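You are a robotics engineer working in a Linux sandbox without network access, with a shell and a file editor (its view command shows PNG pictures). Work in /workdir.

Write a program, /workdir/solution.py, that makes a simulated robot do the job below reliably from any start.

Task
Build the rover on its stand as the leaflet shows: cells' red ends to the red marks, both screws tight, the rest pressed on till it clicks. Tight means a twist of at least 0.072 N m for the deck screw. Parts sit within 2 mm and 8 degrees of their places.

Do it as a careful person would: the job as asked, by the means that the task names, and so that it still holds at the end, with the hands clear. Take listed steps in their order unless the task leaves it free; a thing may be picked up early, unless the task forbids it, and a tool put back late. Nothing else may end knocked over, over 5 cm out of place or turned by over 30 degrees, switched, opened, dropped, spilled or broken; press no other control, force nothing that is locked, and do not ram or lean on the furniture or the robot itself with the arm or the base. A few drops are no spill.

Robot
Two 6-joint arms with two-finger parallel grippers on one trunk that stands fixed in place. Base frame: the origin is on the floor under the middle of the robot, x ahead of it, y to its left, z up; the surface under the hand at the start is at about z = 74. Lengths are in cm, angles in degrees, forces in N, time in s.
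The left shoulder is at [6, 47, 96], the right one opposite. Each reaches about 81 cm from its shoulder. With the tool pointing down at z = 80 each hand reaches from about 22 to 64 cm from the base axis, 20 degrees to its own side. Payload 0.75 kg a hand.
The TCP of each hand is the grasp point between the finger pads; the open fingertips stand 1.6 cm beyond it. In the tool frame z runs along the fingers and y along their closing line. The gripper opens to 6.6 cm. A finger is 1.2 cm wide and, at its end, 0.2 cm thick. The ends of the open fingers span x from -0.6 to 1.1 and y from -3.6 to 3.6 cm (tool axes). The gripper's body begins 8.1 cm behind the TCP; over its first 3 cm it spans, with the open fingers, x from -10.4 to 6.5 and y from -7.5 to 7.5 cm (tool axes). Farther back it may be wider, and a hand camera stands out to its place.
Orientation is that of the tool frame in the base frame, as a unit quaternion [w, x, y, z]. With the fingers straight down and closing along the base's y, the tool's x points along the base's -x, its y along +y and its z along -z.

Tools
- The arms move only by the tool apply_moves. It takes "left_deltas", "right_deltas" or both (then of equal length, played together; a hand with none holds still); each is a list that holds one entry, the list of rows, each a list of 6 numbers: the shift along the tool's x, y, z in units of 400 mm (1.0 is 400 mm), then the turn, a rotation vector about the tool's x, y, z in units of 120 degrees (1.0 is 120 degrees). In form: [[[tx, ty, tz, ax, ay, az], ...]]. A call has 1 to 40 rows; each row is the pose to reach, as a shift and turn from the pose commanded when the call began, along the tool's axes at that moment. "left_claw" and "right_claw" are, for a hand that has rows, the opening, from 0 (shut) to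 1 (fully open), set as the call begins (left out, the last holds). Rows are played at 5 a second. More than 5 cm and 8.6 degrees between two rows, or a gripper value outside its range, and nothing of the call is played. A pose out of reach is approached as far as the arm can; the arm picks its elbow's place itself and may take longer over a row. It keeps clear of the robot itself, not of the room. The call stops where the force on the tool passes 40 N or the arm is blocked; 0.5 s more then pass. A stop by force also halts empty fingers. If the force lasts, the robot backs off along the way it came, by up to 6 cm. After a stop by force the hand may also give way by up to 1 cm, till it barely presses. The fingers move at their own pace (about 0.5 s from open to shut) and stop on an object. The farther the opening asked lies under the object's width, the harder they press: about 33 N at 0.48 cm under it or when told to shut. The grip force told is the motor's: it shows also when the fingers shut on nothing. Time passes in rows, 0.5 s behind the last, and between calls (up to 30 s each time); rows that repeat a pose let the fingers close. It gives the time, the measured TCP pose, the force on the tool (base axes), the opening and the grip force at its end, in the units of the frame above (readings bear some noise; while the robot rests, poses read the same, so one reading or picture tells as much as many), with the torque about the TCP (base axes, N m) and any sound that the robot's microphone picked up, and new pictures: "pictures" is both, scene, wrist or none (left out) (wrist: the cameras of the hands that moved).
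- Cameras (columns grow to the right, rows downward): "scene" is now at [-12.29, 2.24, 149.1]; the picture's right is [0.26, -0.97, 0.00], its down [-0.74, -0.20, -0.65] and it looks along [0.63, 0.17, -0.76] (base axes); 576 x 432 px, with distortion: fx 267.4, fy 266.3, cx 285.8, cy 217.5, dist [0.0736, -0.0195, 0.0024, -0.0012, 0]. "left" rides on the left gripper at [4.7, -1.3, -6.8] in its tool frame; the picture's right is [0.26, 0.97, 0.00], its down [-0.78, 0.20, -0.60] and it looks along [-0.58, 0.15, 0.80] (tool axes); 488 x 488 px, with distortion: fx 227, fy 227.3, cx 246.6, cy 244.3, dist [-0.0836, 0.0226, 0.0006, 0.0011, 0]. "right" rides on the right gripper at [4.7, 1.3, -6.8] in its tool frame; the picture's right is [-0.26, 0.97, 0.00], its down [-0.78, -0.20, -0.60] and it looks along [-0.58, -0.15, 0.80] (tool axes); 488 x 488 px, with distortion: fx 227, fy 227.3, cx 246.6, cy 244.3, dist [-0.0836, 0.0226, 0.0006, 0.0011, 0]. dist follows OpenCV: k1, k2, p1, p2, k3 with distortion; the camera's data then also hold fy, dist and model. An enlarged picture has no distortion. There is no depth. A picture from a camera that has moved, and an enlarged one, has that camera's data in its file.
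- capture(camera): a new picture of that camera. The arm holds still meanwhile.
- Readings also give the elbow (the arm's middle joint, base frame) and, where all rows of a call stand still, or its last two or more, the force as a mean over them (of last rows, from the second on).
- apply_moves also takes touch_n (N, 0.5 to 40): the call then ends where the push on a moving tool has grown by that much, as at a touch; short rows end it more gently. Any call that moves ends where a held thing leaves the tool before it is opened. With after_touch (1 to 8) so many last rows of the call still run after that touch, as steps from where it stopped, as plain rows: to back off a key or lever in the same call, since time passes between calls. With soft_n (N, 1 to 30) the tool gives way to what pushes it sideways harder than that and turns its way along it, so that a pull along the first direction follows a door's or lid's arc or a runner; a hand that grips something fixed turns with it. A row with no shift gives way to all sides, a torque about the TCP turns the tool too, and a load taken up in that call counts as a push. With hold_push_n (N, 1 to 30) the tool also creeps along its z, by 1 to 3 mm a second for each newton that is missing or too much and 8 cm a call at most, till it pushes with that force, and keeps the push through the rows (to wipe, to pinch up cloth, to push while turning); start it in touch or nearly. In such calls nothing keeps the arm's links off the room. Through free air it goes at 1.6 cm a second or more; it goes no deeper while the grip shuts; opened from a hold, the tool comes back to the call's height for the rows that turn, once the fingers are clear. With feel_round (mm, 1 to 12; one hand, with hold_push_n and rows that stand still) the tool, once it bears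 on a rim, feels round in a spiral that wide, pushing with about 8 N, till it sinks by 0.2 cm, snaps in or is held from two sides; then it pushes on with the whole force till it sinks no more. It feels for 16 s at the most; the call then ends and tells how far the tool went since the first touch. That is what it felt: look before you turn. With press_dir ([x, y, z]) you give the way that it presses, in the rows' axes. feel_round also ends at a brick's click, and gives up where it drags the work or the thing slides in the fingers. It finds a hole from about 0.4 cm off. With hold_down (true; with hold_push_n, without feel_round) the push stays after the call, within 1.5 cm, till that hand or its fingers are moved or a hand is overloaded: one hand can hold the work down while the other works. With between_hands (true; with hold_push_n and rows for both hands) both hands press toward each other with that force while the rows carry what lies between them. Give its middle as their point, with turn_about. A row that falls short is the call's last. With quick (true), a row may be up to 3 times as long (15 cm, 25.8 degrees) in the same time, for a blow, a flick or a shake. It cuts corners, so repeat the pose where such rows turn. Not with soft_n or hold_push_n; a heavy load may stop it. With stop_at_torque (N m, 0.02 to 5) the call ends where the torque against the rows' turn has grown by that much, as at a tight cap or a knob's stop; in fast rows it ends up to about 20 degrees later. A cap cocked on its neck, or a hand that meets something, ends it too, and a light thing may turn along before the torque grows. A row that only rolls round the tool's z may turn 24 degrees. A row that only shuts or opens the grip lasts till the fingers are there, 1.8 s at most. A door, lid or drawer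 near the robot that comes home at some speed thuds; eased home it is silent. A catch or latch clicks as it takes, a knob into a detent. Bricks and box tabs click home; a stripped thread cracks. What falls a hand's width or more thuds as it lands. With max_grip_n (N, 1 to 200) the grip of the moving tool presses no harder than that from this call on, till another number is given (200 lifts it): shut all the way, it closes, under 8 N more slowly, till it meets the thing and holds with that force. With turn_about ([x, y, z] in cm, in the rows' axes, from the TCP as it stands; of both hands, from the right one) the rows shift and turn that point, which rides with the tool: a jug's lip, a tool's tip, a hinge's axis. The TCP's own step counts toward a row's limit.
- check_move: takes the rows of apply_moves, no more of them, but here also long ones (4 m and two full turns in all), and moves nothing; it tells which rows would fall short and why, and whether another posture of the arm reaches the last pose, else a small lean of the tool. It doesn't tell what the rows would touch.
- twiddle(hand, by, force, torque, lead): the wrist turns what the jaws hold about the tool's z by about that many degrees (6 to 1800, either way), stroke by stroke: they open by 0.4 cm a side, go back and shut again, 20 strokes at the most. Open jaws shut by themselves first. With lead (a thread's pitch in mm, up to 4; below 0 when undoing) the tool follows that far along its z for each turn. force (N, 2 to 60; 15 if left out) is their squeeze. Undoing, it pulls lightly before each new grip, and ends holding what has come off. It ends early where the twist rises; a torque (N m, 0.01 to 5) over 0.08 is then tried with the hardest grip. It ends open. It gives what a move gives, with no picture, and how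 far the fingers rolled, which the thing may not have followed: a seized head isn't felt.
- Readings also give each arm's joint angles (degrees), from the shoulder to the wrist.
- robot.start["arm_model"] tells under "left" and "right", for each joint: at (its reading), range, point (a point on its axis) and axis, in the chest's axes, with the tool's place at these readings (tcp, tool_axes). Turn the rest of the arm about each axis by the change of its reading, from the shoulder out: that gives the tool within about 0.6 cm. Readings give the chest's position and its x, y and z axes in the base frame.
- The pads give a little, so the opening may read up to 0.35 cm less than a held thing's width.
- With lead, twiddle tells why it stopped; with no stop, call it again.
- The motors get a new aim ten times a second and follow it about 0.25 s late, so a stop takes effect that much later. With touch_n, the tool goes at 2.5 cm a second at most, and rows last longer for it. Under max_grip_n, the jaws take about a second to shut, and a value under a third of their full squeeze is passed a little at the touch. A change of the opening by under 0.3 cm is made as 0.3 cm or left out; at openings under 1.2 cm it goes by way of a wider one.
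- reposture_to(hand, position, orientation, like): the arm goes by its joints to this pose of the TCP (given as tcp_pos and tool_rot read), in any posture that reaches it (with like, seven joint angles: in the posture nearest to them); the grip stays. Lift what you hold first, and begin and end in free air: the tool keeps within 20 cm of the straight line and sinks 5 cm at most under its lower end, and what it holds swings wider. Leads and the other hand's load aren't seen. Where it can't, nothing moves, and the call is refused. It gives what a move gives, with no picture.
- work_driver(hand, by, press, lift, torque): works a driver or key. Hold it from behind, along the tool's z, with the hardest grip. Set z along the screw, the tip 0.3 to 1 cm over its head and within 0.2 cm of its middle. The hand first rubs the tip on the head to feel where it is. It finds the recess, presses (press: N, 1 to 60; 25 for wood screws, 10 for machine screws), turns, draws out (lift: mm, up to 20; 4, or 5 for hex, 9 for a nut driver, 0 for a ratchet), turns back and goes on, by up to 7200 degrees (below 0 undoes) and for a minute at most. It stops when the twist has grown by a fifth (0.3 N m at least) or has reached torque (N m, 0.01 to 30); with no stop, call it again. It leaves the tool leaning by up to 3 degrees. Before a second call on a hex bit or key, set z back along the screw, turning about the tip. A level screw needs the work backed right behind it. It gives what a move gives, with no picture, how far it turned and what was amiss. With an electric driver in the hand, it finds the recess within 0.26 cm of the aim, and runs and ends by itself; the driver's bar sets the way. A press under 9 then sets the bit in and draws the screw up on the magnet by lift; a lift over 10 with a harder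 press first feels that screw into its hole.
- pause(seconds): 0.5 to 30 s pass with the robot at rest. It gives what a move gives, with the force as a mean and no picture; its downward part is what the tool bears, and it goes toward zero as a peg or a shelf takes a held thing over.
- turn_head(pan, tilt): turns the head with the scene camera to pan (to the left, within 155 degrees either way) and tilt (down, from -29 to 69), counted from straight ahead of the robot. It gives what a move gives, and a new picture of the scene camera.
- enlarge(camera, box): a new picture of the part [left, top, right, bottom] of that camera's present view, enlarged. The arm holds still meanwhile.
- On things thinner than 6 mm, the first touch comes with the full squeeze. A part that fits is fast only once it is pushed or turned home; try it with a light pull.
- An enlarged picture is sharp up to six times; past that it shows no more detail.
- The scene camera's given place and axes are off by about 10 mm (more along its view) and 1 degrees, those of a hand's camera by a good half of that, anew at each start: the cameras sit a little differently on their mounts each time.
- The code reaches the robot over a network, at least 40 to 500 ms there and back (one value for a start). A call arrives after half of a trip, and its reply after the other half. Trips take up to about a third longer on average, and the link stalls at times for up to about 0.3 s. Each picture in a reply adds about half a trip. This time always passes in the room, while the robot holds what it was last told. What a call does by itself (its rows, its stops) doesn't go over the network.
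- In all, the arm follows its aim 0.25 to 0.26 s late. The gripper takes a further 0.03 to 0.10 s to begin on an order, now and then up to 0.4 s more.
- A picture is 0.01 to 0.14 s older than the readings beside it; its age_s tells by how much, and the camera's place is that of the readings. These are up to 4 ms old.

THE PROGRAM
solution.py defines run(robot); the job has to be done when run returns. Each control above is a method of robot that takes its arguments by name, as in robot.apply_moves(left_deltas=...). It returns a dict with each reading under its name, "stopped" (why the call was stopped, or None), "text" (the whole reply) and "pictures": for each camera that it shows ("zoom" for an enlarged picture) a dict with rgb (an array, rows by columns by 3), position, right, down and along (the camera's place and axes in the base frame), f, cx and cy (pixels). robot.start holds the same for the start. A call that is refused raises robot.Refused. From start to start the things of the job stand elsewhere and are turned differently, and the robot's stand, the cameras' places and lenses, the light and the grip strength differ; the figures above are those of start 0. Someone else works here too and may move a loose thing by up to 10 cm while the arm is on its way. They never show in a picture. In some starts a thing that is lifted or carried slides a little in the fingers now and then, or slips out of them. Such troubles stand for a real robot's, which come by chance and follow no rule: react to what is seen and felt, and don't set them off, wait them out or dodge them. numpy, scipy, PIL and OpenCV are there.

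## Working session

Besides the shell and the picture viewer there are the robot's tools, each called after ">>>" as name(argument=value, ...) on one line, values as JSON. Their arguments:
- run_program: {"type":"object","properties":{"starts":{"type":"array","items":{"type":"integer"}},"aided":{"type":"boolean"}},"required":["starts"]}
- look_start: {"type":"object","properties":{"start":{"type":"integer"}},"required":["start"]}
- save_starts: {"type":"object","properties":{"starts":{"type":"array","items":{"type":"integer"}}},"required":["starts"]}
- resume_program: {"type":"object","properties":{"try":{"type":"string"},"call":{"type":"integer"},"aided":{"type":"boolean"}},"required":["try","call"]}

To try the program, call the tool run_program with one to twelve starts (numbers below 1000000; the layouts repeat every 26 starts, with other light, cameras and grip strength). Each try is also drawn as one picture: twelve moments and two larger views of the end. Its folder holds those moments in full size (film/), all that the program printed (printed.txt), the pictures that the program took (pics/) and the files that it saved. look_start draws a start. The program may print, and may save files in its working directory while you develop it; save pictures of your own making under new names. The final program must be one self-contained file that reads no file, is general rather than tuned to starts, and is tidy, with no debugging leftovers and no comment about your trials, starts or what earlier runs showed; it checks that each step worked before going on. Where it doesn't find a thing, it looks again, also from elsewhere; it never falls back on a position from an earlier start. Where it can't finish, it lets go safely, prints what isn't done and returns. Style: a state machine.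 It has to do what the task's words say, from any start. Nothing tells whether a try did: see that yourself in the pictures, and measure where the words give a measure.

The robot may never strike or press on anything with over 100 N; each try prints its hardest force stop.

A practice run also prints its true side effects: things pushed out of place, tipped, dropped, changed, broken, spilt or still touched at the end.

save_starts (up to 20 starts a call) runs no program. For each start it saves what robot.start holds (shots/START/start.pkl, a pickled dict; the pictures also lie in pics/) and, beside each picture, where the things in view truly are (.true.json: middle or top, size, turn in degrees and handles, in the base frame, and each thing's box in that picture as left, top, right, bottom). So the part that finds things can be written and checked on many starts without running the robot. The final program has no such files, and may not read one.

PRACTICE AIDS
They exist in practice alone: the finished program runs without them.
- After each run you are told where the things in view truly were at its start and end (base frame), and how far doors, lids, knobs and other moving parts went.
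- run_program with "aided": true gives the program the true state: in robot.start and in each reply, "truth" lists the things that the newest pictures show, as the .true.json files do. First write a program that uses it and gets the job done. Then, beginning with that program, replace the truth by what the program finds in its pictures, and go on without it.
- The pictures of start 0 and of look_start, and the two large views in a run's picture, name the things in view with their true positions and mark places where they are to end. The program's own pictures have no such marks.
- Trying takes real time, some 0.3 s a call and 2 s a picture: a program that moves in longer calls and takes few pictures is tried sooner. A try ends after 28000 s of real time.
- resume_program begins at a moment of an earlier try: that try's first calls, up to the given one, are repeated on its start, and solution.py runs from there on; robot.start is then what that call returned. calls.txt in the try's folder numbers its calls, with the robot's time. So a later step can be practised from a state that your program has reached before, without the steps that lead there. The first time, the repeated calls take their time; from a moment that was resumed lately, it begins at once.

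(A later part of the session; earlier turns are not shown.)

```bash
cd /workdir && cat src/d_vision.py
```

```text
# ---------------------------------------------------------------- vision

TINTS = np.array([  # for each of COLOURS: hue and its leeway, least and most saturation, least and most value
    (0, 999, -1, 0.13, 0.5, 9), (0, 999, -1, 0.2, -1, 0.36), (219, 50, 0.04, 0.2, 0.45, 1.0),
    (0, 999, -1, 0.2, 0.25, 0.65), (188, 14, 0.18, 1, -1, 9), (47, 8, 0.42, 1, -1, 9), (19, 7, 0.3, 1, -1, 9),
    (-2, 9, 0.33, 1, -1, 9), (130, 25, 0.25, 1, -1, 9), (214, 9, 0.33, 1, 0.4, 9), (227, 11, 0.22, 1, -1, 0.85),
    (33, 10, 0.16, 0.45, 0.3, 9)], np.float32)
TABLE, BLACK = COLOURS.index("table"), COLOURS.index("black")
DIRECTIONS = 8


def ramp(x):
    return np.clip(x, 0, 1)


def tones(image):
    """Hue, saturation and value; the saturation of dark pixels is played down."""
    hsv = cv2.cvtColor(np.maximum(image, 0), cv2.COLOR_RGB2HSV)
    hsv[..., 1] *= hsv[..., 2] * 1.15 / (hsv[..., 2] + 0.15)
    return hsv


def likeness(hsv, colour):
    """How well tones match a colour (or an array of colours), from 0 to 1."""
    hue, leeway, s0, s1, v0, v1 = np.moveaxis(TINTS[colour], -1, 0)
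    h, s, v = np.moveaxis(hsv, -1, 0)
    return (ramp(2 - abs((h - hue + 180) % 360 - 180) / leeway) * ramp(1 + (s - s0) / np.clip(s0 / 2, 0.02, 0.12))
            * ramp(1 + (s1 - s) / 0.1) * ramp(1 + np.minimum(v - v0, v1 - v) / 0.18))


def table_tint(rgb):
    """The colour cast of a picture in which the table is the main bright thing."""
    px = rgb[::3, ::3].reshape(-1, 3).astype(float)
    px = px[px.max(1) < 252] if (px.max(1) < 252).any() else px
    px = px[px.sum(1) >= np.percentile(px.sum(1), 60)] + 1
    px /= px.mean(1, keepdims=True)
    tint = np.median(px, axis=0)
    for width in (0.08, 0.04, 0.03):
        tint = np.average(px, axis=0, weights=np.exp(-((px - tint) ** 2).sum(1) / width ** 2) + 1e-9)
    return tint


def balanced(rgb, tint):
    """A picture in which the well-lit table is white."""
    image = rgb.astype(np.float32) / np.float32(tint)
    px = image[::4, ::4].reshape(-1, 3)
    value = px.max(1)
    plain = value[(value - px.min(1) < 0.15 * value) & (value > 90)]
    return image / np.float32(np.percentile(plain, 80) if len(plain) > 0.02 * len(px) else 200)


class View:
    """A picture without distortion, and where its camera is taken to be."""

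    def __init__(self, image, focal, centre, eye):
        self.image, self.focal, self.centre, self.eye = image, focal, np.array(centre, float), eye
        self.size = np.array(image.shape[1::-1])

    def flat(self, points):
        """The pixels of points in the camera's frame."""
        return points[..., :2] / np.maximum(points[..., 2:], 0.05) * self.focal + self.centre

    def pixels(self, points):
        return self.flat(apply(inv(self.eye), points))

    def rays(self, pixels):
        return np.c_[(pixels - self.centre) / self.focal, np.ones(len(pixels))]

    def ground(self, pixels, height):
        """The points at a height that pixels show."""
        rays = self.rays(pixels) @ self.eye[:3, :3].T
        return self.eye[:3, 3] + rays * (height - self.eye[2, 3]) / np.minimum(rays[:, 2:], -1e-3)

    def scale(self, point):
        """Pixels to the centimetre at a point."""
        return self.focal / max(apply(inv(self.eye), point)[2], 2.0)

    def within(self, pixels, margin=0):
        return ((pixels >= margin) & (pixels <= self.size - 1 - margin)).all(-1)

    def patch(self, low, high, scale):
        """A part of the picture at a smaller scale, or None if next to nothing of it is there."""
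        low, high = np.clip(low, 0, self.size).astype(int), np.clip(high, 0, self.size).astype(int)
        if (high - low).min() * scale < 12:
            return None
        image = self.image[low[1]:high[1], low[0]:high[0]]
        if scale < 1:
            image = cv2.resize(image, None, fx=scale, fy=scale, interpolation=cv2.INTER_AREA)
        return View(image, self.focal * scale, (self.centre - low + 0.5) * scale - 0.5, self.eye)

    def render(self, things, stride=1):
        """Inverse depth, index and colour of (shape, pose) pairs at every so many pixels."""
        grid = np.dstack(np.meshgrid(*[np.arange(0, n, stride) for n in self.size]))
        found = cast([(shape, inv(self.eye) @ t) for shape, t in things], self.rays(grid.reshape(-1, 2)))
        return [layer.reshape(grid.shape[:2]) for layer in found[:3]]

    def cover(self, things):
        """Notes the things that may hide, or lie behind, what is looked for."""
        self.stride = max(1, round(np.sqrt(self.size.prod()) / 130))
        near, _, self.behind = self.render(things, self.stride)
        self.front = ndimage.maximum_filter(near, 3)

    def covering(self, pixels):
        at = np.minimum(np.clip(pixels / self.stride + 0.5, 0, None).astype(int), np.array(self.front.shape[::-1]) - 1)
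        return self.front[at[:, 1], at[:, 0]], self.behind[at[:, 1], at[:, 0]]

    def smooth(self):
        return cv2.GaussianBlur(np.sqrt(np.maximum(self.image, 0) + 0.05), (0, 0), 0.8)

    def hsv(self):
        return tones(cv2.GaussianBlur(self.image, (0, 0), 0.7))

    def shows(self, pixels, colours):
        at = np.clip(np.round(pixels).astype(int), 0, self.size - 1)
        return likeness(self.hsv[at[:, 1], at[:, 0]], colours)

    def unexplained(self, things, margin):
        """A mask of the pixels that are not on the things, nor within a margin of them."""
        known = cv2.resize(np.uint8(self.render(things, 2)[1] >= 0), None, fx=2, fy=2)[:self.size[1], :self.size[0]]
        return 1 - cv2.dilate(known, np.ones((2 * margin + 1,) * 2))

    def layers(self, margin):
        """Maps of the colours, and of edges by their direction, with a margin round them."""
        gx, gy = (cv2.Sobel(self.smooth, -1, dx, 1 - dx) / 8 for dx in (1, 0))
        xx, xy, yy = (gx * gx).sum(2), (gx * gy).sum(2), (gy * gy).sum(2)
        total = xx + yy + 0.0008
        along = cv2.GaussianBlur(np.dstack([(xx - yy) / total, 2 * xy / total]), (0, 0), 1.0)
        maps = [likeness(self.hsv, k) for k in range(len(COLOURS))]
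        maps += [along @ np.float32([np.cos(a), np.sin(a)]) for a in np.arange(DIRECTIONS) * 2 * np.pi / DIRECTIONS]
        return np.pad(np.float32(maps), ((0, 0), (margin, margin), (margin, margin)))


class Sketch:
    """What a view should show of a shape at a pose: points on its edges and on its faces."""

    def __init__(self, view, shape, t, edges=150, faces=200):
        local = inv(view.eye) @ t
        a, b = shape.points[shape.ends[:, 0]], shape.points[shape.ends[:, 1]]
        facing = np.einsum("ekj,ej->ek", shape.normals, inv(local)[:3, 3] - a) > 0
        drawn = (facing[:, 0] != facing[:, 1]) | (shape.sharp & facing[:, 0])
        a, b = a[drawn], b[drawn]
        pa, pb = apply(local, a), apply(local, b)
        ua, ub = view.flat(pa), view.flat(pb)
        length = np.linalg.norm(ub - ua, axis=1) * (np.minimum(pa[:, 2], pb[:, 2]) > 1) + 1e-6
        length = np.minimum(length, view.size.max())
        total = np.cumsum(length)
        marks = np.arange(1, max(total[-1], 2), max(2.0, total[-1] / (2.5 * edges)))
        k = np.minimum(np.searchsorted(total, marks), len(total) - 1)
        points = b[k] + (a[k] - b[k]) * ((total[k] - marks) / length[k])[:, None]
        seen = apply(local, points)
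        at, normal = view.flat(seen), unit((ub - ua)[k])[:, ::-1] * [1, -1]
        corners = np.clip(view.flat(apply(local, shape.points)), 0, view.size - 1)
        low, high = corners.min(0), corners.max(0)
        spots = low + (high - low) * (np.arange(faces)[:, None] * [0.754878, 0.569840] % 1)
        n = len(at)
        near, _, colour, face = cast([(shape, local)],
                                     view.rays(np.vstack([at, at - 1.2 * normal, at + 1.2 * normal, spots])))
        depth, sides, across = near[:3 * n].reshape(3, n), colour[n:3 * n].reshape(2, n), face[n:3 * n].reshape(2, n, 3)
        real = (depth[0] * (seen[:, 2] - 0.03) < 1) & (sides.max(0) >= 0) & (
            (sides[0] != sides[1]) | ((across[0] * across[1]).sum(1) < 0.85)
            | (abs(depth[1] - depth[2]) * seen[:, 2] ** 2 > 0.25 + 4 * seen[:, 2] / view.focal))
        front, behind = view.covering(at)
        keep = real & view.within(at, 3) & (front * (seen[:, 2] - 0.25) < 1)
        keep &= (sides.min(0) >= 0) | (behind != BLACK) | (sides.max(0) != BLACK)
        flip = sides[0] < 0
        normal[flip], sides[:, flip] = -normal[flip], sides[::-1, flip]
        self.share = keep.sum() / max(real.sum(), 1)
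        self.points, self.at, self.normal = points[keep], at[keep], normal[keep]
        self.inner, self.outer, self.behind = sides[0, keep], sides[1, keep], behind[keep]
        keep = (colour[3 * n:] >= 0) & (view.covering(spots)[0] < near[3 * n:])
        self.spots, self.colours = spots[keep], colour[3 * n:][keep]
        weights = np.bincount(self.colours)[self.colours] ** -0.5
        self.weights = weights / max(weights.sum(), 1e-9)

    def slide(self, windows):
        """The best score, and its shift, as the sketch slides over the windows of a view's layers."""
        if len(self.at) < 8 or len(self.spots) < 4:
            return -9.0, np.zeros(2)
        radius = windows.shape[-1] // 2
        rim = (self.outer < 0) & (self.behind != self.inner)
        way = np.round(np.arctan2(self.normal[:, 1], self.normal[:, 0]) / np.pi * DIRECTIONS).astype(int) % DIRECTIONS
        at = np.round(np.vstack([self.at, self.spots, (self.at + 2.5 * self.normal)[rim]])).astype(int)
        layer = np.r_[len(COLOURS) + way, self.colours, self.inner[rim]]
        weight = np.r_[np.full(len(way), 1 / len(way)), self.weights, np.full(rim.sum(), -0.6 / max(rim.sum(), 1))]
        at = np.clip(at, 0, np.array(windows.shape[2:0:-1]) - 1)
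        score = np.tensordot(np.float32(weight), windows[layer, at[:, 1], at[:, 0]], 1)
        best = np.unravel_index(score.argmax(), score.shape)
        return float(score[best]), np.array(best[::-1], float) - radius

    def match(self, view, at, radius):
        """For each edge point, how far along its normal the picture's edge lies, and how clear it is."""
        steps = np.arange(-radius - 3, radius + 3.01, 0.5)
        line = at[:, None] + self.normal[:, None] * steps[:, None]
        side = 1.2 * self.normal[:, None, ::-1] * [1, -1]
        profile = sum(cv2.remap(view.smooth, np.float32(line + k * side), None, cv2.INTER_CUBIC,
                                borderMode=cv2.BORDER_REPLICATE) for k in (-1, 0, 1)) / 3
        slope = np.linalg.norm(profile[:, 2:] - profile[:, :-2], axis=2)[:, 4:-4]
        hsv = tones(profile ** 2 - 0.05)
        inner, outer = (likeness(hsv, np.maximum(c, 0)[:, None]) for c in (self.inner, self.outer))
        lead = inner - outer * (self.outer >= 0)[:, None]
        agree = np.where((self.inner == self.outer)[:, None], np.minimum(inner[:, 2:-10], inner[:, 10:-2]),
                         ramp(lead[:, 2:-10] - lead[:, 10:-2]))
        peak = (slope[:, 1:-1] >= slope[:, :-2]) & (slope[:, 1:-1] >= slope[:, 2:])
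        score = peak * np.minimum(slope[:, 1:-1], 0.08) ** 0.7 * (0.4 + agree) * np.exp(-(steps[6:-6] / radius) ** 2)
        k, rows = score.argmax(1), np.arange(len(at))
        before, top, after = (slope[rows, k + d] for d in range(3))
        offset = steps[6:-6][k] + 0.25 * np.clip((before - after) / np.minimum(before - 2 * top + after, -1e-6), -1, 1)
        return offset, ramp((top - 0.008) / 0.03) * (score.max(1) > 0)


class Fit:
    """A pose found in a view, with a score from 0 to 1 and the information about a step at the shape's centre."""

    def __init__(self, t, score, information, share):
        self.pose, self.score, self.information, self.share = t, score, information, share


def pixel_rates(view, points, centre):
    """How the pixels of points move with a step about a centre: (n, 2, 6)."""
    seen = apply(inv(view.eye), points)
    out = np.zeros((len(seen), 2, 3))
    out[:, 0, 0] = out[:, 1, 1] = 1
    out[:, :, 2] = -seen[:, :2] / seen[:, 2:]
    out = (out * (view.focal / seen[:, 2, None, None])) @ view.eye[:3, :3].T
    return np.concatenate([out, np.radians(np.cross((points - centre)[:, None], out))], axis=2)


def refine(view, shape, t, expected, prior, radii, edges):
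    """Draws a pose onto the picture's edges; the prior is the information about the expected pose."""
    for radius in radii:
        sketch = Sketch(view, shape, t, edges)
        if len(sketch.at) < 10 or not len(sketch.spots):
            return None
        for _ in range(4):
            centre, points = apply(t, shape.centre), apply(t, sketch.points)
            offset, clear = sketch.match(view, view.pixels(points), radius)
            slopes = np.einsum("nk,nkj->nj", sketch.normal, pixel_rates(view, points, centre))
            pull, step = prior @ step_to(t, expected, shape.centre), np.zeros(6)
            for width in (radius, radius / 1.5, radius / 2, radius / 2):
                weight = clear / (1 + ((offset - slopes @ step) / width) ** 2) ** 2 * 3 / radius
                information = slopes.T @ (slopes * weight[:, None])
                step = np.linalg.solve(information + prior, slopes.T @ (weight * offset) + pull)
            t = nudged(t, centre, step)
            if np.std(slopes @ step) < 0.06:
                break
    counts = np.where(sketch.inner == sketch.outer, 0.4, 1.0)
    on_edges = np.average(np.sqrt(clear) * np.exp(-((offset - slopes @ step) / 1.2) ** 2), weights=counts)
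    in_colour = sketch.weights @ view.shows(sketch.spots, sketch.colours)
    rim = (sketch.outer < 0) & (sketch.behind < 0)
    beyond = (sketch.at + (2 + 0.2 * view.scale(centre)) * sketch.normal)[rim]
    spill = view.shows(beyond, sketch.inner[rim]).sum() / (rim.sum() + 10)
    away = step_to(t, expected, shape.centre)
    score = np.sqrt(on_edges * in_colour) - 0.5 * spill - 0.004 * away @ prior @ away
    return Fit(t, float(score), information / 10, sketch.share)


def locate(view, shape, guesses, reach, spread, others=(), tries=3):
    """The best fit of a shape within a reach (cm) of some guessed poses, or None.

    The spread is the uncertainty of a guess: six deviations, or their covariance."""
    spread = np.diag(np.square(spread)) if np.ndim(spread) == 1 else spread
    prior, centre = np.linalg.inv(spread), apply(guesses[0], shape.centre)
    scale = view.scale(centre)
    corners = np.vstack([view.pixels(apply(t, shape.points[::3])) for t in guesses])
    low, high = corners.min(0) - (reach + 0.3) * scale - 6, corners.max(0) + (reach + 0.3) * scale + 6
    shrink = min(1.0, max(7.0, 22 / shape.radius, 7 / reach) / scale)
    coarse, fine = view.patch(low, high, shrink), view.patch(low, high, 1.0)
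    if coarse is None:
        return None
    coarse.cover(others)
    radius = int(np.ceil(reach * scale * shrink))
    windows = sliding_window_view(coarse.layers(radius), (2 * radius + 1,) * 2, axis=(1, 2))
    edges = int(np.clip(12 * len(shape.planes), 100, 500))
    slides = [Sketch(coarse, shape, t, edges // 2).slide(windows) for t in guesses]
    fits = []
    for k in np.argsort([-score for score, _ in slides])[:tries]:
        if slides[k][0] < max(0.25, 0.8 * max(score for score, _ in slides)):
            break
        centre = apply(guesses[k], shape.centre)
        slopes = pixel_rates(coarse, centre[None], centre)[0]
        t = nudged(guesses[k], centre, spread @ slopes.T @ np.linalg.solve(slopes @ spread @ slopes.T, slides[k][1]))
        fit = refine(coarse, shape, t, guesses[k], prior, (3, 1.5), edges)
        if fit:
            fits.append((fit, guesses[k]))
    if not fits:
        return None
    fine.cover(others)
    best = max(fit.score for fit, _ in fits)
    radii = (5, 3, 1.5) if shrink < 0.4 else (3, 1.5) if shrink < 0.8 else (1.5,)
    fits = [refine(fine, shape, fit.pose, guess, prior, radii, 2 * edges) for fit, guess in fits if fit.score > best - 0.1]
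    return max(filter(None, fits), key=lambda fit: fit.score, default=None)


def seeds(view, colour, size, height, others, allowed, count):
    """Places at a height where a view shows a patch of a colour, about size cm across, that the others don't explain."""
    scale = view.scale(view.ground(view.size[None] / 2, height)[0])
    small = view.patch((0, 0), view.size, min(1.0, max(3.0, 7 / size) / scale))
    blur = size * scale * small.focal / view.focal / 2.5
    strength = likeness(small.hsv, COLOURS.index(colour))
    if colour == "steel":
        value = small.hsv[..., 2]
        around = cv2.morphologyEx(value, cv2.MORPH_CLOSE, np.ones((int(blur * 3) | 1,) * 2))
        strength = ramp((around - value) / 0.4) * ramp((around - 0.45) / 0.2) * ramp(3 - small.hsv[..., 1] / 0.12)
    strength = strength * small.unexplained(others, 1)
    blob = cv2.GaussianBlur(strength, (0, 0), blur) - 0.9 * cv2.GaussianBlur(strength, (0, 0), 2 * blur)
    rows, columns = np.nonzero((blob == ndimage.maximum_filter(blob, int(blur * 4) | 1)) & (blob > 0.02))
    order = np.argsort(-blob[rows, columns])
    places = small.ground(np.c_[columns, rows][order], height)
    return places[allowed(places)][:count]


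def yawed(rests, place, step=15):
    """Resting poses at a place on the table, turned all round."""
    return [shift(place[0], place[1], TABLE_TOP) @ spin(0, 0, yaw) @ rest for rest in rests for yaw in range(0, 360, step)]


def search(view, kind, rests, others, allowed, count, sway=0.3):
    """Yields fits of a part that lies on the table where the view shows its colour."""
    shape = SHAPES[kind]
    size = np.sqrt(np.prod(np.sort(shape.high - shape.low)[1:])) * 0.75
    height = TABLE_TOP + apply(rests[0], shape.centre)[2]
    slope = 6 if kind == "deck" else 2
    for place in seeds(view, LOOKS[kind][0], size, height, others, allowed, count):
        fit = locate(view, shape, yawed(rests, place, 10 if shape.radius > 4 else 15), 0.3 + 0.7 * shape.radius,
                     (3, 3, sway, slope, slope, 10), others)
        if fit and fit.share > 0.3:
            yield fit


def table_outline(view, point):
    """The outline of the plain bright top round a point."""
    small = view.patch((0, 0), view.size, 0.5)
    value = cv2.GaussianBlur(small.hsv[..., 2], (0, 0), 1.0)
    plain = (np.hypot(*np.gradient(value)) < 0.02) & (value > 0.55) & (small.hsv[..., 1] < 0.15)
    labels = ndimage.label(cv2.morphologyEx(np.uint8(plain), cv2.MORPH_OPEN, np.ones((5, 5))))[0]
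    rows, columns = np.nonzero(labels)
    places = small.ground(np.c_[columns, rows], TABLE_TOP)[:, :2]
    near = np.linalg.norm(places - point[:2], axis=1) < 20
    on_top = (labels[rows, columns] == np.bincount(labels[rows, columns][near]).argmax()) & (places[:, 0] < 85)
    return ConvexHull(places[on_top]).equations


def lumps(view, others, allowed):
    """Shapes for what else lies on the table: low wooden rests, and soft things."""
    small = view.patch((0, 0), view.size, 0.5)
    free, out = small.unexplained(others, 1), []
    for colour, seen_height, height in (("wood", 0.7, 1.2), ("teal", 2.0, 5.0)):
        mask = np.uint8(likeness(small.hsv, COLOURS.index(colour)) > 0.6) * free
        mask = cv2.morphologyEx(cv2.morphologyEx(mask, cv2.MORPH_OPEN, np.ones((3, 3))), cv2.MORPH_CLOSE, np.ones((5, 5)))
        for contour in cv2.findContours(mask, cv2.RETR_EXTERNAL, cv2.CHAIN_APPROX_SIMPLE)[0]:
            hull = cv2.convexHull(contour)[:, 0]
            low, high = (np.float32(small.ground(hull, TABLE_TOP + z)[:, :2]) for z in (0, seen_height))
            area, outline = cv2.intersectConvexConvex(low, high) if len(hull) > 2 else (0, None)
            if 3 < area < 900 and np.ptp(low, axis=0).max() < 45 and allowed(np.c_[low, low[:, 0]]).any():
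                out.append(Shape(prism(outline[:, 0], (TABLE_TOP, TABLE_TOP + height), colour)))
    return out
```

```bash
cd /workdir && cat src/e_arm.py
```

```text
# ---------------------------------------------------------------- cameras and arms

class Trouble(Exception):
    """A step did not work out."""


def camera_pose(picture):
    return pose(np.c_[picture["right"], picture["down"], picture["along"]], picture["position"])


class Camera:
    def __init__(self, robot, name):
        first = robot.start["pictures"][name]
        self.robot, self.name, self.tint = robot, name, table_tint(first["rgb"])
        self.size, self.focal = np.array(first["rgb"].shape[1::-1]), first["f"]
        self.centre, self.bulge = np.array([first["cx"], first["cy"]]), first.get("dist", (0, 0))

    def enlarged(self, slopes):
        """An enlarged picture that holds the rays (x, y, 1) with these slopes."""
        slopes = np.clip(slopes, -1.3, 1.3)
        r2 = (slopes ** 2).sum(1, keepdims=True)
        pixels = slopes * (1 + self.bulge[0] * r2 + self.bulge[1] * r2 ** 2) * self.focal + self.centre
        low, high = np.clip(pixels.min(0), 0, self.size), np.clip(pixels.max(0), 0, self.size)
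        half = self.size / 2 * np.clip(((high - low) / self.size).max(), 1 / 6, 0.96)
        middle = np.clip((low + high) / 2, half, self.size - half)
        window = [int(round(v)) for v in np.r_[middle - half, middle + half]]
        return self.robot.enlarge(camera=self.name, box=window)["pictures"]["zoom"]

    def look(self, eye, points, margin):
        """A view of points, with a margin (cm) round them."""
        seen = apply(inv(eye), points)
        depth = np.maximum(seen[:, 2:], 0.5)
        picture = self.enlarged(np.vstack([(seen[:, :2] + m) / depth for m in (-margin, margin)]))
        return View(balanced(picture["rgb"], self.tint), picture["f"], (picture["cx"] - 0.5, picture["cy"] - 0.5), eye)


FULL_OPENING = 6.6
TIPS = shift(0.2, 0, 1.7)  # the frame of the fingertips in that of the tool
STIFFNESS = np.radians([43.0, 265, 227, 10, 37, 10])  # N m a degree
HAND_MIDDLE = np.array([0, 0, -10.0])
FAST, SLOW = (4.0, 7.0), (0.5, 2.0)  # cm and degrees a row

# What is learnt about an arm from pictures: where its base stands, the zeros of its joints, how they yield to the
# arm's weight, how the camera sits, what is left over at the present place, and how the load sits in the fingers.
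BASE, ZEROS, YIELD, MOUNT, LOCAL, GRIP = (np.arange(6) + 6 * k for k in range(6))
DOUBTS = np.array([(1.2, 1.2, 0.6, 0.6, 0.6, 1.2), (1, 1, 1, 1.5, 1.5, 1.5), (0, 2, 2, 6, 6, 0),
                   (0.4, 0.4, 0.4, 0.6, 0.6, 0.6), (0.15, 0.15, 0.15, 0.4, 0.4, 0.4), (0, 0, 0, 0, 0, 0)])

# How far a motor stops short of its aim: a bias, a band of friction, and the growth of each with the weight's lever.
LAGS = np.array([(0, 0.15, 0, 0), (0, 0.4, -1.0, 0.9), (0, 0.55, 0, 0), (0, 0.3, 0, 0), (0, 0.3, 0, 0), (0, 0.3, 0, 0)])
LAG_DOUBTS = np.array([(0.1, 0.1, 0, 0), (0.3, 0.3, 1, 0.6), (0.3, 0.3, 1, 1), (0.3, 0.2, 6, 2), (0.3, 0.2, 4, 2),
                       (0.3, 0.2, 0, 0)])

HAND_SPHERES = np.array([(0, y, -11.5, 2.1) for y in (-5.8, -2.9, 0, 2.9, 5.8)] + [
    (-0.2, 0, -15, 3.8), (-0.2, 0, -18.5, 3.6), (-5.2, 0, -14, 2.6), (-8.3, 0, -13.2, 2.8), (3.8, 0, -12.5, 2.4),
    (4.5, -1.3, -9.5, 1.6), (4.5, 1.3, -9.5, 1.6)])


def finger_spheres(opening):
    """Points, and farther back small spheres, that cover the fingers in the frame of their tips."""
    out = [(x, side * (opening / 2 + y), -back, 0) for back in (0, 0.4, 0.9, 1.5, 2.2, 3, 4) for side in (-1, 1)
           for x in np.linspace(-0.5 - 0.365 * back, 0.5 + 0.195 * back, 3 if back < 2 else 4)
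           for y in (0.103 * back, 0.143 + 0.448 * back)]
    out += [(x, side * (opening / 2 + 1.7), -back, 1.4) for side in (-1, 1) for back in (5.8, 8) for x in (-1.6, 0.6)]
    return np.array(out)


class Arm:
    """One arm. Its joints are the motors' angles; its poses are those of the true fingertips on the bench."""

    def __init__(self, robot, hand):
        self.robot, self.hand, self.camera = robot, hand, Camera(robot, hand)
        self.state, self.doubt = np.zeros(DOUBTS.size), np.diag(DOUBTS.ravel() ** 2)
        self.lags, self.lag_doubt = LAGS.copy(), np.array([np.diag(row ** 2) for row in LAG_DOUBTS])
        self.joints, self.load, self.seat, self.in_step, self.parked = None, None, np.eye(4), False, False
        self.read(robot.start)
        self.aim = self.reading
        self.mount = inv(self.reading @ TIPS) @ camera_pose(robot.start["pictures"][hand])

    def read(self, reply):
        w, x, y, z = reply[self.hand + "_tool_rot"]
        self.reading = pose(Rotation.from_quat([x, y, z, w]).as_matrix(), reply[self.hand + "_tcp_pos"])
        self.opening = reply[self.hand + "_gripper_width"]
        rough = np.delete(reply[self.hand + "_joint angles"], 2).astype(float)
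        weights = 1 / np.repeat([0.012, 0.06], 3)
        slopes = rates(functools.partial(forward, self.hand), rough, np.zeros(3)) * weights[:, None]
        left_over = step_to(forward(self.hand, rough), self.reading, np.zeros(3)) * weights
        joints = rough + np.linalg.solve(slopes.T @ slopes + np.eye(6) / 0.03 ** 2, slopes.T @ left_over)
        if self.joints is not None:
            self.forget(np.exp(-norm(joints - self.joints) / 60))
        self.joints = joints

    def forget(self, kept):
        """What was left over at one place holds less at another."""
        fade = np.ones(len(self.state))
        fade[LOCAL] = kept
        self.state = self.state * fade
        self.doubt = self.doubt * np.outer(fade, fade) + np.diag(DOUBTS.ravel() ** 2 * (1 - fade ** 2))

    def levers(self, joints):
        return joint_torques(self.hand, joints, HAND_MIDDLE, EZ)

    def bent(self, joints, state):
        return state[ZEROS] + state[YIELD] * self.levers(joints)

    def base(self, state):
        return nudged(np.eye(4), SHOULDER[self.hand], state[BASE])

    def tips(self, joints=None, state=None):
        joints, state = self.joints if joints is None else joints, self.state if state is None else state
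        return self.base(state) @ forward(self.hand, joints + self.bent(joints, state)) @ TIPS @ exp6(state[LOCAL])

    def solve(self, tips):
        """The joints for poses of the fingertips; NaN out of reach."""
        true = inverse(self.hand, inv(self.base(self.state)) @ tips @ inv(TIPS @ exp6(self.state[LOCAL])))
        return true - self.bent(true - self.bent(true, self.state), self.state)

    def lens(self, state):
        return self.mount @ exp6(state[MOUNT])

    def eye(self, state=None):
        state = self.state if state is None else state
        return self.tips(None, state) @ self.lens(state)

    def held(self, state=None):
        """The pose of the load in the frame of the fingertips."""
        return nudged(self.seat, np.zeros(3), (self.state if state is None else state)[GRIP])

    def spread(self, predict, point):
        slopes = rates(predict, self.state, point)
        return slopes @ self.doubt @ slopes.T

    def learn(self, predict, seen, information, point, floor=(0.01, 0.1)):
        """Takes in that a pose, which depends on the state, was seen."""
        slopes = rates(predict, self.state, point)
        noise = np.linalg.inv(information + 1e-4 * np.eye(6)) + np.diag(np.repeat(floor, 3) ** 2)
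        gain = np.linalg.solve(slopes @ self.doubt @ slopes.T + noise, slopes @ self.doubt).T
        self.state = self.state + gain @ step_to(predict(self.state), seen, point)
        self.doubt = self.doubt - gain @ slopes @ self.doubt

    def fingers(self):
        """The fingers as (shape, pose) pairs."""
        return [(Shape(solids), self.tips()) for solids in finger_solids(self.opening)]

    def spheres(self, joints, opening=None):
        """Centres (..., n, 3) and radii of spheres that cover the arm and its load."""
        tips, (elbow, wrist) = self.tips(joints), links(self.hand, joints)[:2]
        local = [HAND_SPHERES, finger_spheres(self.opening if opening is None else opening)]
        if self.load:
            points = apply(self.held(), self.load.shape.hull)
            local.append(np.c_[points, np.zeros(len(points))])
        local = np.vstack(local)
        centres = local[:, :3] @ np.swapaxes(tips[..., :3, :3], -1, -2) + tips[..., None, :3, 3]
        limbs = [wrist + (elbow - wrist) * share for share in np.linspace(0, 1, 7)]
        limbs += [elbow + (SHOULDER[self.hand] - elbow) * share for share in (0.17, 0.34, 0.5)]
        return np.concatenate([centres, np.stack(limbs, -2)], -2), np.r_[local[:, 3], np.full(len(limbs), 4.0)]

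    def lag_terms(self, joints, ways):
        levers = abs(self.levers(joints))
        return np.stack([np.ones_like(ways), ways, self.levers(joints), levers * ways], -1)

    def aims(self, joints, ways):
        """The aims that bring the motors to these joints as they turn these ways."""
        return joints + (self.lag_terms(joints, ways) * self.lags).sum(-1)

    def note_lags(self, aim, ways, travel):
        terms = self.lag_terms(self.joints, ways)
        drift = 0.02 ** 2 + 0.1 ** 2 * min(travel / 40, 1.5)
        for k in range(6):
            doubt = self.lag_doubt[k] + drift * np.diag([1, 0.4, 0, 0])
            gain = doubt @ terms[k] / (terms[k] @ doubt @ terms[k] + 0.04 ** 2) * (abs(ways[k]) > 0.9)
            self.lags[k] += gain * (aim[k] - self.joints[k] - self.lags[k] @ terms[k])
            self.lag_doubt[k] = doubt - np.outer(gain, terms[k] @ doubt)
        self.lags[:, 1] = np.maximum(self.lags[:, 1], 0.03 - self.lags[:, 3] * abs(terms[:, 2]))

    def play(self, aims, opening=None):
        """Sends tool poses as rows. Gives the text of the replies."""
        steps = np.concatenate([self.aim[None], aims])
        parts = np.ceil(path_lengths(steps, 4.9, 8.4) + 1e-6).astype(int)
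        aims = np.concatenate([between(a, b, n + 1)[1:] for a, b, n in zip(steps, steps[1:], parts)])
        claw = {} if opening is None else {self.hand + "_claw": float(np.clip(opening / FULL_OPENING, 0, 1))}
        text = ""
        for some in np.array_split(aims, -(-len(aims) // 40)):
            rows = [(log6(inv(self.aim) @ t) / np.repeat([40, 120], 3)).tolist() for t in some]
            reply = self.robot.apply_moves(**{self.hand + "_deltas": [rows]}, **claw)
            self.read(reply)
            self.aim, text = some[-1], text + reply["text"]
            if reply["stopped"]:
                self.aim, self.in_step = self.reading, False
                raise Trouble(f"the {self.hand} arm was stopped: {reply['stopped']}")
        return text

    def paced(self, path, pace):
        """Joints for the rows along a path, with a gentle start and end."""
        along = np.r_[0, np.cumsum(path_lengths(forward(self.hand, path), *pace) + 1e-9)]
        marks = along[-1] - np.array([0.5, 0.15, 0])
        if marks[0] > 0.6:
            marks = np.r_[np.linspace(0.4, marks[0], int(np.ceil(marks[0] - 0.4)) + 1)[:-1], marks]
        return np.transpose([np.interp(marks[marks > 0], along, column) for column in path.T])

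    def follow(self, paths, pace=FAST, opening=None, free=True):
        """Moves along paths of joints, making up for the motors' friction."""
        before = self.joints
        rows = np.vstack([self.paced(path, pace) for path in paths])
        ways = np.tanh(np.diff(np.vstack([before, rows]), axis=0) / 0.004)
        aims = self.aims(np.vstack([before, rows, rows[-1]]), np.vstack([0.7 * ways[0], ways, ways[-1]]))
        text = self.play(forward(self.hand, aims), opening)
        if free:
            steady = ways[-1] * (ways[-3:] * ways[-1] > 0.8).all(0)
            self.note_lags(aims[-1], steady, norm(self.joints - before))
        return text

    def line(self, goal, start=None):
        """The joints on the straight way of the fingertips to a pose."""
        start = self.tips() if start is None else start
        path = self.solve(between(start, goal, int(path_lengths(np.array([start, goal]), 0.5, 2)[0]) + 3))
        if joint_margin(path).min() < -3:
            raise Trouble(f"the {self.hand} arm can't reach")
        return path

    def slide(self, goal, pace=SLOW, **options):
        return self.follow([self.line(goal)], pace, **options)

    def settle(self, goal, within=(0.03, 0.2)):
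        """Brings the fingertips to a pose close by, until the motors read it."""
        for _ in range(6):
            if path_lengths(np.array([self.tips(), goal]), *within)[0] < 1:
                break
            self.slide(goal)

    def set_opening(self, opening):
        self.play(np.array([self.aim] * 4), opening)

    def renew_aim(self):
        """Gives the arm an aim that is known outright; the hand has to be in free air."""
        aim = forward(self.hand, self.aims(self.joints, np.zeros(6)))
        x, y, z, w = Rotation.from_matrix(aim[:3, :3]).as_quat().tolist()
        self.read(self.robot.reposture_to(hand=self.hand, position=aim[:3, 3].tolist(), orientation=[w, x, y, z],
                                          like=np.insert(self.joints, 2, 0).tolist()))
        self.aim, self.in_step = aim, True
```

```bash
cd /workdir && cat src/f_bench.py
```

```text
# ---------------------------------------------------------------- the bench

class Thing:
    def __init__(self, kind, t, shape=None):
        self.kind, self.pose, self.shape = kind, t, shape or SHAPES[kind]

    @property
    def centre(self):
        return apply(self.pose, self.shape.centre)

    @property
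    def points(self):
        return apply(self.pose, self.shape.hull)


def drawn(things):
    return [(thing.shape, thing.pose) for thing in things]


def gaps(things, centres, radii=0.0, most=3.0):
    """How far spheres (..., 3) are from the nearest of the things."""
    flat, radii = centres.reshape(-1, 3), np.broadcast_to(radii, centres.shape[:-1]).ravel()
    out = np.full(len(flat), most)
    for thing in things:
        points = apply(thing.pose, thing.shape.points)
        near = np.arange(len(flat))
        for axis, low, high in zip(range(3), points.min(0), points.max(0)):
            near = near[abs(flat[near, axis] - (low + high) / 2) < (high - low) / 2 + radii[near] + out[near]]
        if len(near):
            out[near] = np.minimum(out[near], thing.shape.distance(apply(inv(thing.pose), flat[near])) - radii[near])
    return out.reshape(centres.shape[:-1])


def sweep(hand, start, goal):
    """The joints on a way between two postures: straight for the tool if the arm can do that."""
    joints = np.linspace(start, goal, int(abs(goal - start) @ [0.6, 0.6, 0.4, 0.25, 0.25, 0.15]) + 3)
    tools = forward(hand, joints)
    tools[:, :3, 3] = np.linspace(tools[0, :3, 3], tools[-1, :3, 3], len(tools))
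    straight = inverse(hand, tools)
    least = min(0, joint_margin(start), joint_margin(goal)) - 0.01
    return straight if joint_margin(straight).min() > least and abs(np.diff(straight, axis=0)).max() < 6 else joints


class Bench:
    """What is known about the things on the bench, and how the arms get round them."""

    def __init__(self, robot):
        self.robot, self.scene, self.eye = robot, Camera(robot, "scene"), None
        self.arms = [Arm(robot, hand) for hand in HANDS]
        self.fixtures = [Thing("platform", np.eye(4))] + [Thing("turret", shift(*SHOULDER[hand])) for hand in HANDS]
        self.loose, self.fitted, self.outline, self.holder, self.driver = [], [], None, None, None
        self.random = np.random.default_rng(0)

    @property
    def rover(self):
        return self.fitted[0].pose

    def things(self, without=()):
        return [thing for thing in self.fixtures + self.fitted + self.loose if thing not in without]

    def inside(self, places):
        """How far places are from the table's edge."""
        return -(places[..., :2] @ self.outline[:, :2].T + self.outline[:, 2]).max(-1)

    def allowed(self, places):
        ahead = (places[:, 0] > 17) & (places[:, 0] < 80) & (abs(places[:, 1]) < 70)
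        return ahead if self.outline is None else ahead & (self.inside(places) > -1)

    def overview(self):
        """One large view of the bench, put together from enlarged pictures of the scene camera."""
        focal, centre, image = 1200.0, np.array([1020.0, 620.0]), np.zeros((1000, 2040, 3), np.float32)
        for left, top in itertools.product(range(0, 2040, 510), range(0, 1000, 334)):
            tile = image[top:top + 334, left:left + 510]
            slopes = (np.dstack(np.meshgrid(*map(np.arange, tile.shape[1::-1]))) + [left, top] - centre) / focal
            picture = self.scene.enlarged(np.array([slopes[y, x] + 0.02 * np.array([2 * x + 1, 2 * y + 1]) * -1
                                                    for x in (0, -1) for y in (0, -1)]))
            source = np.float32(slopes * picture["f"] + [picture["cx"] - 0.5, picture["cy"] - 0.5])
            tile[:] = cv2.remap(picture["rgb"], source, None, cv2.INTER_CUBIC, borderMode=cv2.BORDER_REPLICATE)
        view = View(image, focal, centre, camera_pose(picture) if self.eye is None else self.eye)
        (left, top), (right, bottom) = view.pixels([(62, 30, TABLE_TOP), (32, -15, TABLE_TOP)]).astype(int)
        middle = image[top:bottom, left:right]
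        self.scene.tint = table_tint(middle)
        view.image = image * np.float32(balanced(middle, self.scene.tint).mean((0, 1)) / middle.mean((0, 1)))
        return view

    def best_of(self, view, kind, guess_lists, reach, spread, least):
        fits = [locate(view, SHAPES[kind], guesses, reach, spread, drawn(self.things())) for guesses in guess_lists]
        best = max(filter(None, fits), key=lambda fit: fit.score, default=None)
        if not best or best.score < least:
            raise Trouble(f"the {kind} is not in sight")
        return best.pose

    def find_station(self, view):
        """Finds the chassis, levels the view by it, and finds the things that stay where they are."""
        del self.fixtures[3:], self.fitted[:]
        height = TABLE_TOP + PLATE_HEIGHT
        places = seeds(view, "teal", 9, height, drawn(self.things()), self.allowed, 4)
        seen = self.best_of(view, "chassis", [
            [shift(*place + (view.eye[:3, 3] - place) * nearer) @ spin(0, 0, yaw) for yaw in range(-110, -69, 5)
             for nearer in (-0.03, 0, 0.03)] for place in places], 5, (3, 3, 3, 1, 1, 3), 0.6)
        place = view.ground(view.pixels(seen[None, :3, 3]), height)[0]
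        rover = shift(*place) @ spin(0, 0, rotvec(seen)[2])
        self.eye = view.eye = rover @ inv(seen) @ view.eye
        self.outline = table_outline(view, place)
        self.fitted.append(Thing("chassis", rover))
        self.fixtures.append(Thing("stand", rover))
        self.fixtures.append(Thing("leaflet", self.best_of(view, "leaflet", [
            [rover @ shift(x, y, -PLATE_HEIGHT) @ spin(0, 0, yaw) for yaw in range(-28, 29, 4)]
            for x in (-9, 0, 9) for y in (19, 28)], 7, (3, 3, 0.3, 0.5, 0.5, 3), 0.1)))
        places = seeds(view, "red", 7, TABLE_TOP + 18, drawn(self.things()), lambda p: p[:, 0] < 80, 3)
        holder = self.best_of(view, "driver in holder", [yawed([np.eye(4)], place, 8) for place in places],
                              4, (3, 3, 0.3, 0.5, 0.5, 10), 0.5)
        self.holder, self.driver = Thing("holder", holder), Thing("driver", holder @ IN_HOLDER)
        self.fixtures += [self.holder, self.driver]

    def find_parts(self, view, kind, count, rests, least, sway=0.3, hiding=()):
        """Adds up to so many parts of a kind that a view shows and that are not known yet."""
        fits, found = [], []
        for fit in search(view, kind, rests, drawn(self.things()) + list(hiding), self.allowed, count + 9, sway):
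            part = Thing(kind, fit.pose)
            solid_things = [thing for thing in self.things() if thing.kind != "lump" or kind == "screw"]
            if fit.score > least and gaps(solid_things, part.points).min() > (0.2 if kind == "screw" else -0.5):
                fits.append((fit.score, part))
                found = []
                for score, other in sorted(fits, key=lambda pair: -pair[0]):
                    if all(norm(other.centre - rival.centre) > 1 for _, rival in found):
                        found.append((score, other))
                if sum(score > 0.8 for score, _ in found) >= count:
                    break
        self.loose += [part for _, part in found[:count]]
        return [part for _, part in found[:count]]

    def missing(self, kind):
        return KIT[kind] - sum(thing.kind == kind for thing in self.things() + [arm.load for arm in self.arms if arm.load])

    def survey(self, view):
        """Finds the loose parts afresh."""
        self.loose = []
        self.fixtures = [thing for thing in self.fixtures if thing.kind != "lump"]
        for rests, least in ((USUAL_RESTS, 0.6), (RESTS, 0.52)):
            for kind in KIT:
                if kind == "bumper" and rests is USUAL_RESTS:
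                    self.fixtures += [Thing("lump", np.eye(4), shape)
                                      for shape in lumps(view, drawn(self.things()), self.allowed)]
                if self.missing(kind) > 0:
                    self.find_parts(view, kind, self.missing(kind), rests[kind], least)

    def room(self, arm, joints, opening=None, without=()):
        """The least distance of an arm, at joints (..., 6), from the table, the things and the other arm."""
        centres, radii = arm.spheres(joints, opening)
        out = np.minimum(gaps(self.things(without), centres, radii), centres[..., 2] - radii - TABLE_TOP)
        other = self.arms[arm is self.arms[0]]
        if not other.parked:
            others, sizes = other.spheres(other.joints)
            apart = np.linalg.norm(centres[..., radii > 0, None, :] - others[sizes > 0], axis=-1) - sizes[sizes > 0]
            out[..., radii > 0] = np.minimum(out[..., radii > 0], apart.min(-1) - radii[radii > 0] - 3)
        return out.min(-1)

    def route(self, arm, goal, opening=None):
        """Paths that lead an arm to a posture, clear of everything; a load is kept low and over the table."""
        ends = np.array([arm.joints, goal])
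        end_room, end_places = self.room(arm, ends, opening), arm.tips(ends)[:, :3, 3]

        def spare(joints, wanted):
            away = np.linalg.norm(arm.tips(joints)[:, None, :3, 3] - end_places, axis=2)
            return self.room(arm, joints, opening) - np.minimum(wanted, (end_room - 0.15 + 0.15 * away).min(1))

        lifted = [arm.solve(shift(0, 0, up) @ tips) for tips in arm.tips(ends) for up in (2, 5, 10)]
        leaning = [q - (0, lean, 0, 0, 0, 0) for q in np.linspace(*ends, 5) for lean in (3, 7, 13, 21, 32)]
        stray = ends[0] + self.random.random((60, 6)) * (goal - ends[0]) + self.random.normal(
            (0, -12, 0, 0, 0, 0), (10, 12, 15, 25, 20, 25), (60, 6))
        ways = np.vstack([lifted, leaning, stray])
        ways = ways[joint_margin(ways) > 2]
        for wanted in (2.0, 1.0, 0.3):
            nodes = np.vstack([ends, ways[spare(ways, wanted) > 0]])
            places = arm.tips(nodes)[:, :3, 3]
            costs = np.linalg.norm(places[:, None] - places, axis=2) + 0.1 * abs(nodes[:, None] - nodes).sum(2) + 2
            if arm.load:
                costs[:, 2:] += np.maximum(places[2:, 2] - end_places[:, 2].max(), 0) + 20 * (self.inside(places[2:]) < 3)
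            queue, reached = [(0.0, 0.0, [0])], {}
            for _ in range(400):
                while queue and queue[0][2][-1] in reached:
                    heapq.heappop(queue)
                if not queue:
                    break
                _, spent, trail = heapq.heappop(queue)
                last = trail[-1]
                path = sweep(arm.hand, nodes[trail[-2]], nodes[last]) if last else None
                if last and spare(path, wanted).min() < 0:
                    continue
                reached[last] = path
                if last == 1:
                    return [reached[k] for k in trail[1:]]
                for k in set(range(len(nodes))) - set(reached):
                    heapq.heappush(queue, (spent + costs[last, k] + costs[k, 1], spent + costs[last, k], trail + [k]))
        raise Trouble(f"there is no free way for the {arm.hand} arm")

    def go(self, arm, joints, opening=None):
        widest = arm.opening if opening is None else max(opening, arm.opening)
        paths = self.route(arm, joints, widest)
        arm.parked = False
        arm.follow(paths, opening=opening)

    def park(self, arm):
        """Takes an arm out of the way and out of the scene camera's sight."""
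        rest = inverse(arm.hand, shift(32, SHOULDER[arm.hand][1] * 50 / 47, 112) @ spin(0, 180, 0))
        if not arm.parked:
            arm.follow(self.route(arm, rest) if self.fitted else [sweep(arm.hand, arm.joints, rest)])
        if not arm.in_step:
            arm.renew_aim()
        arm.parked = True

    def viewpoints(self, arm, point, distances, tilts=(0, 20, 40, 55)):
        """Free postures in which the fingers point at a place from some way off."""
        turns = [spin(0, 0, way) @ spin(0, 180 - tilt, 0) @ spin(0, 0, roll) for tilt in tilts
                 for way in range(0, 360 if tilt else 1, 30) for roll in range(0, 360, 30)]
        joints = arm.solve(np.array([shift(*point) @ t @ shift(0, 0, -d) for t in turns for d in distances]))
        joints = joints[(joint_margin(joints) > 8) & (joints[:, 2] > 30)]
        return joints[self.room(arm, joints) > 2.5]
```

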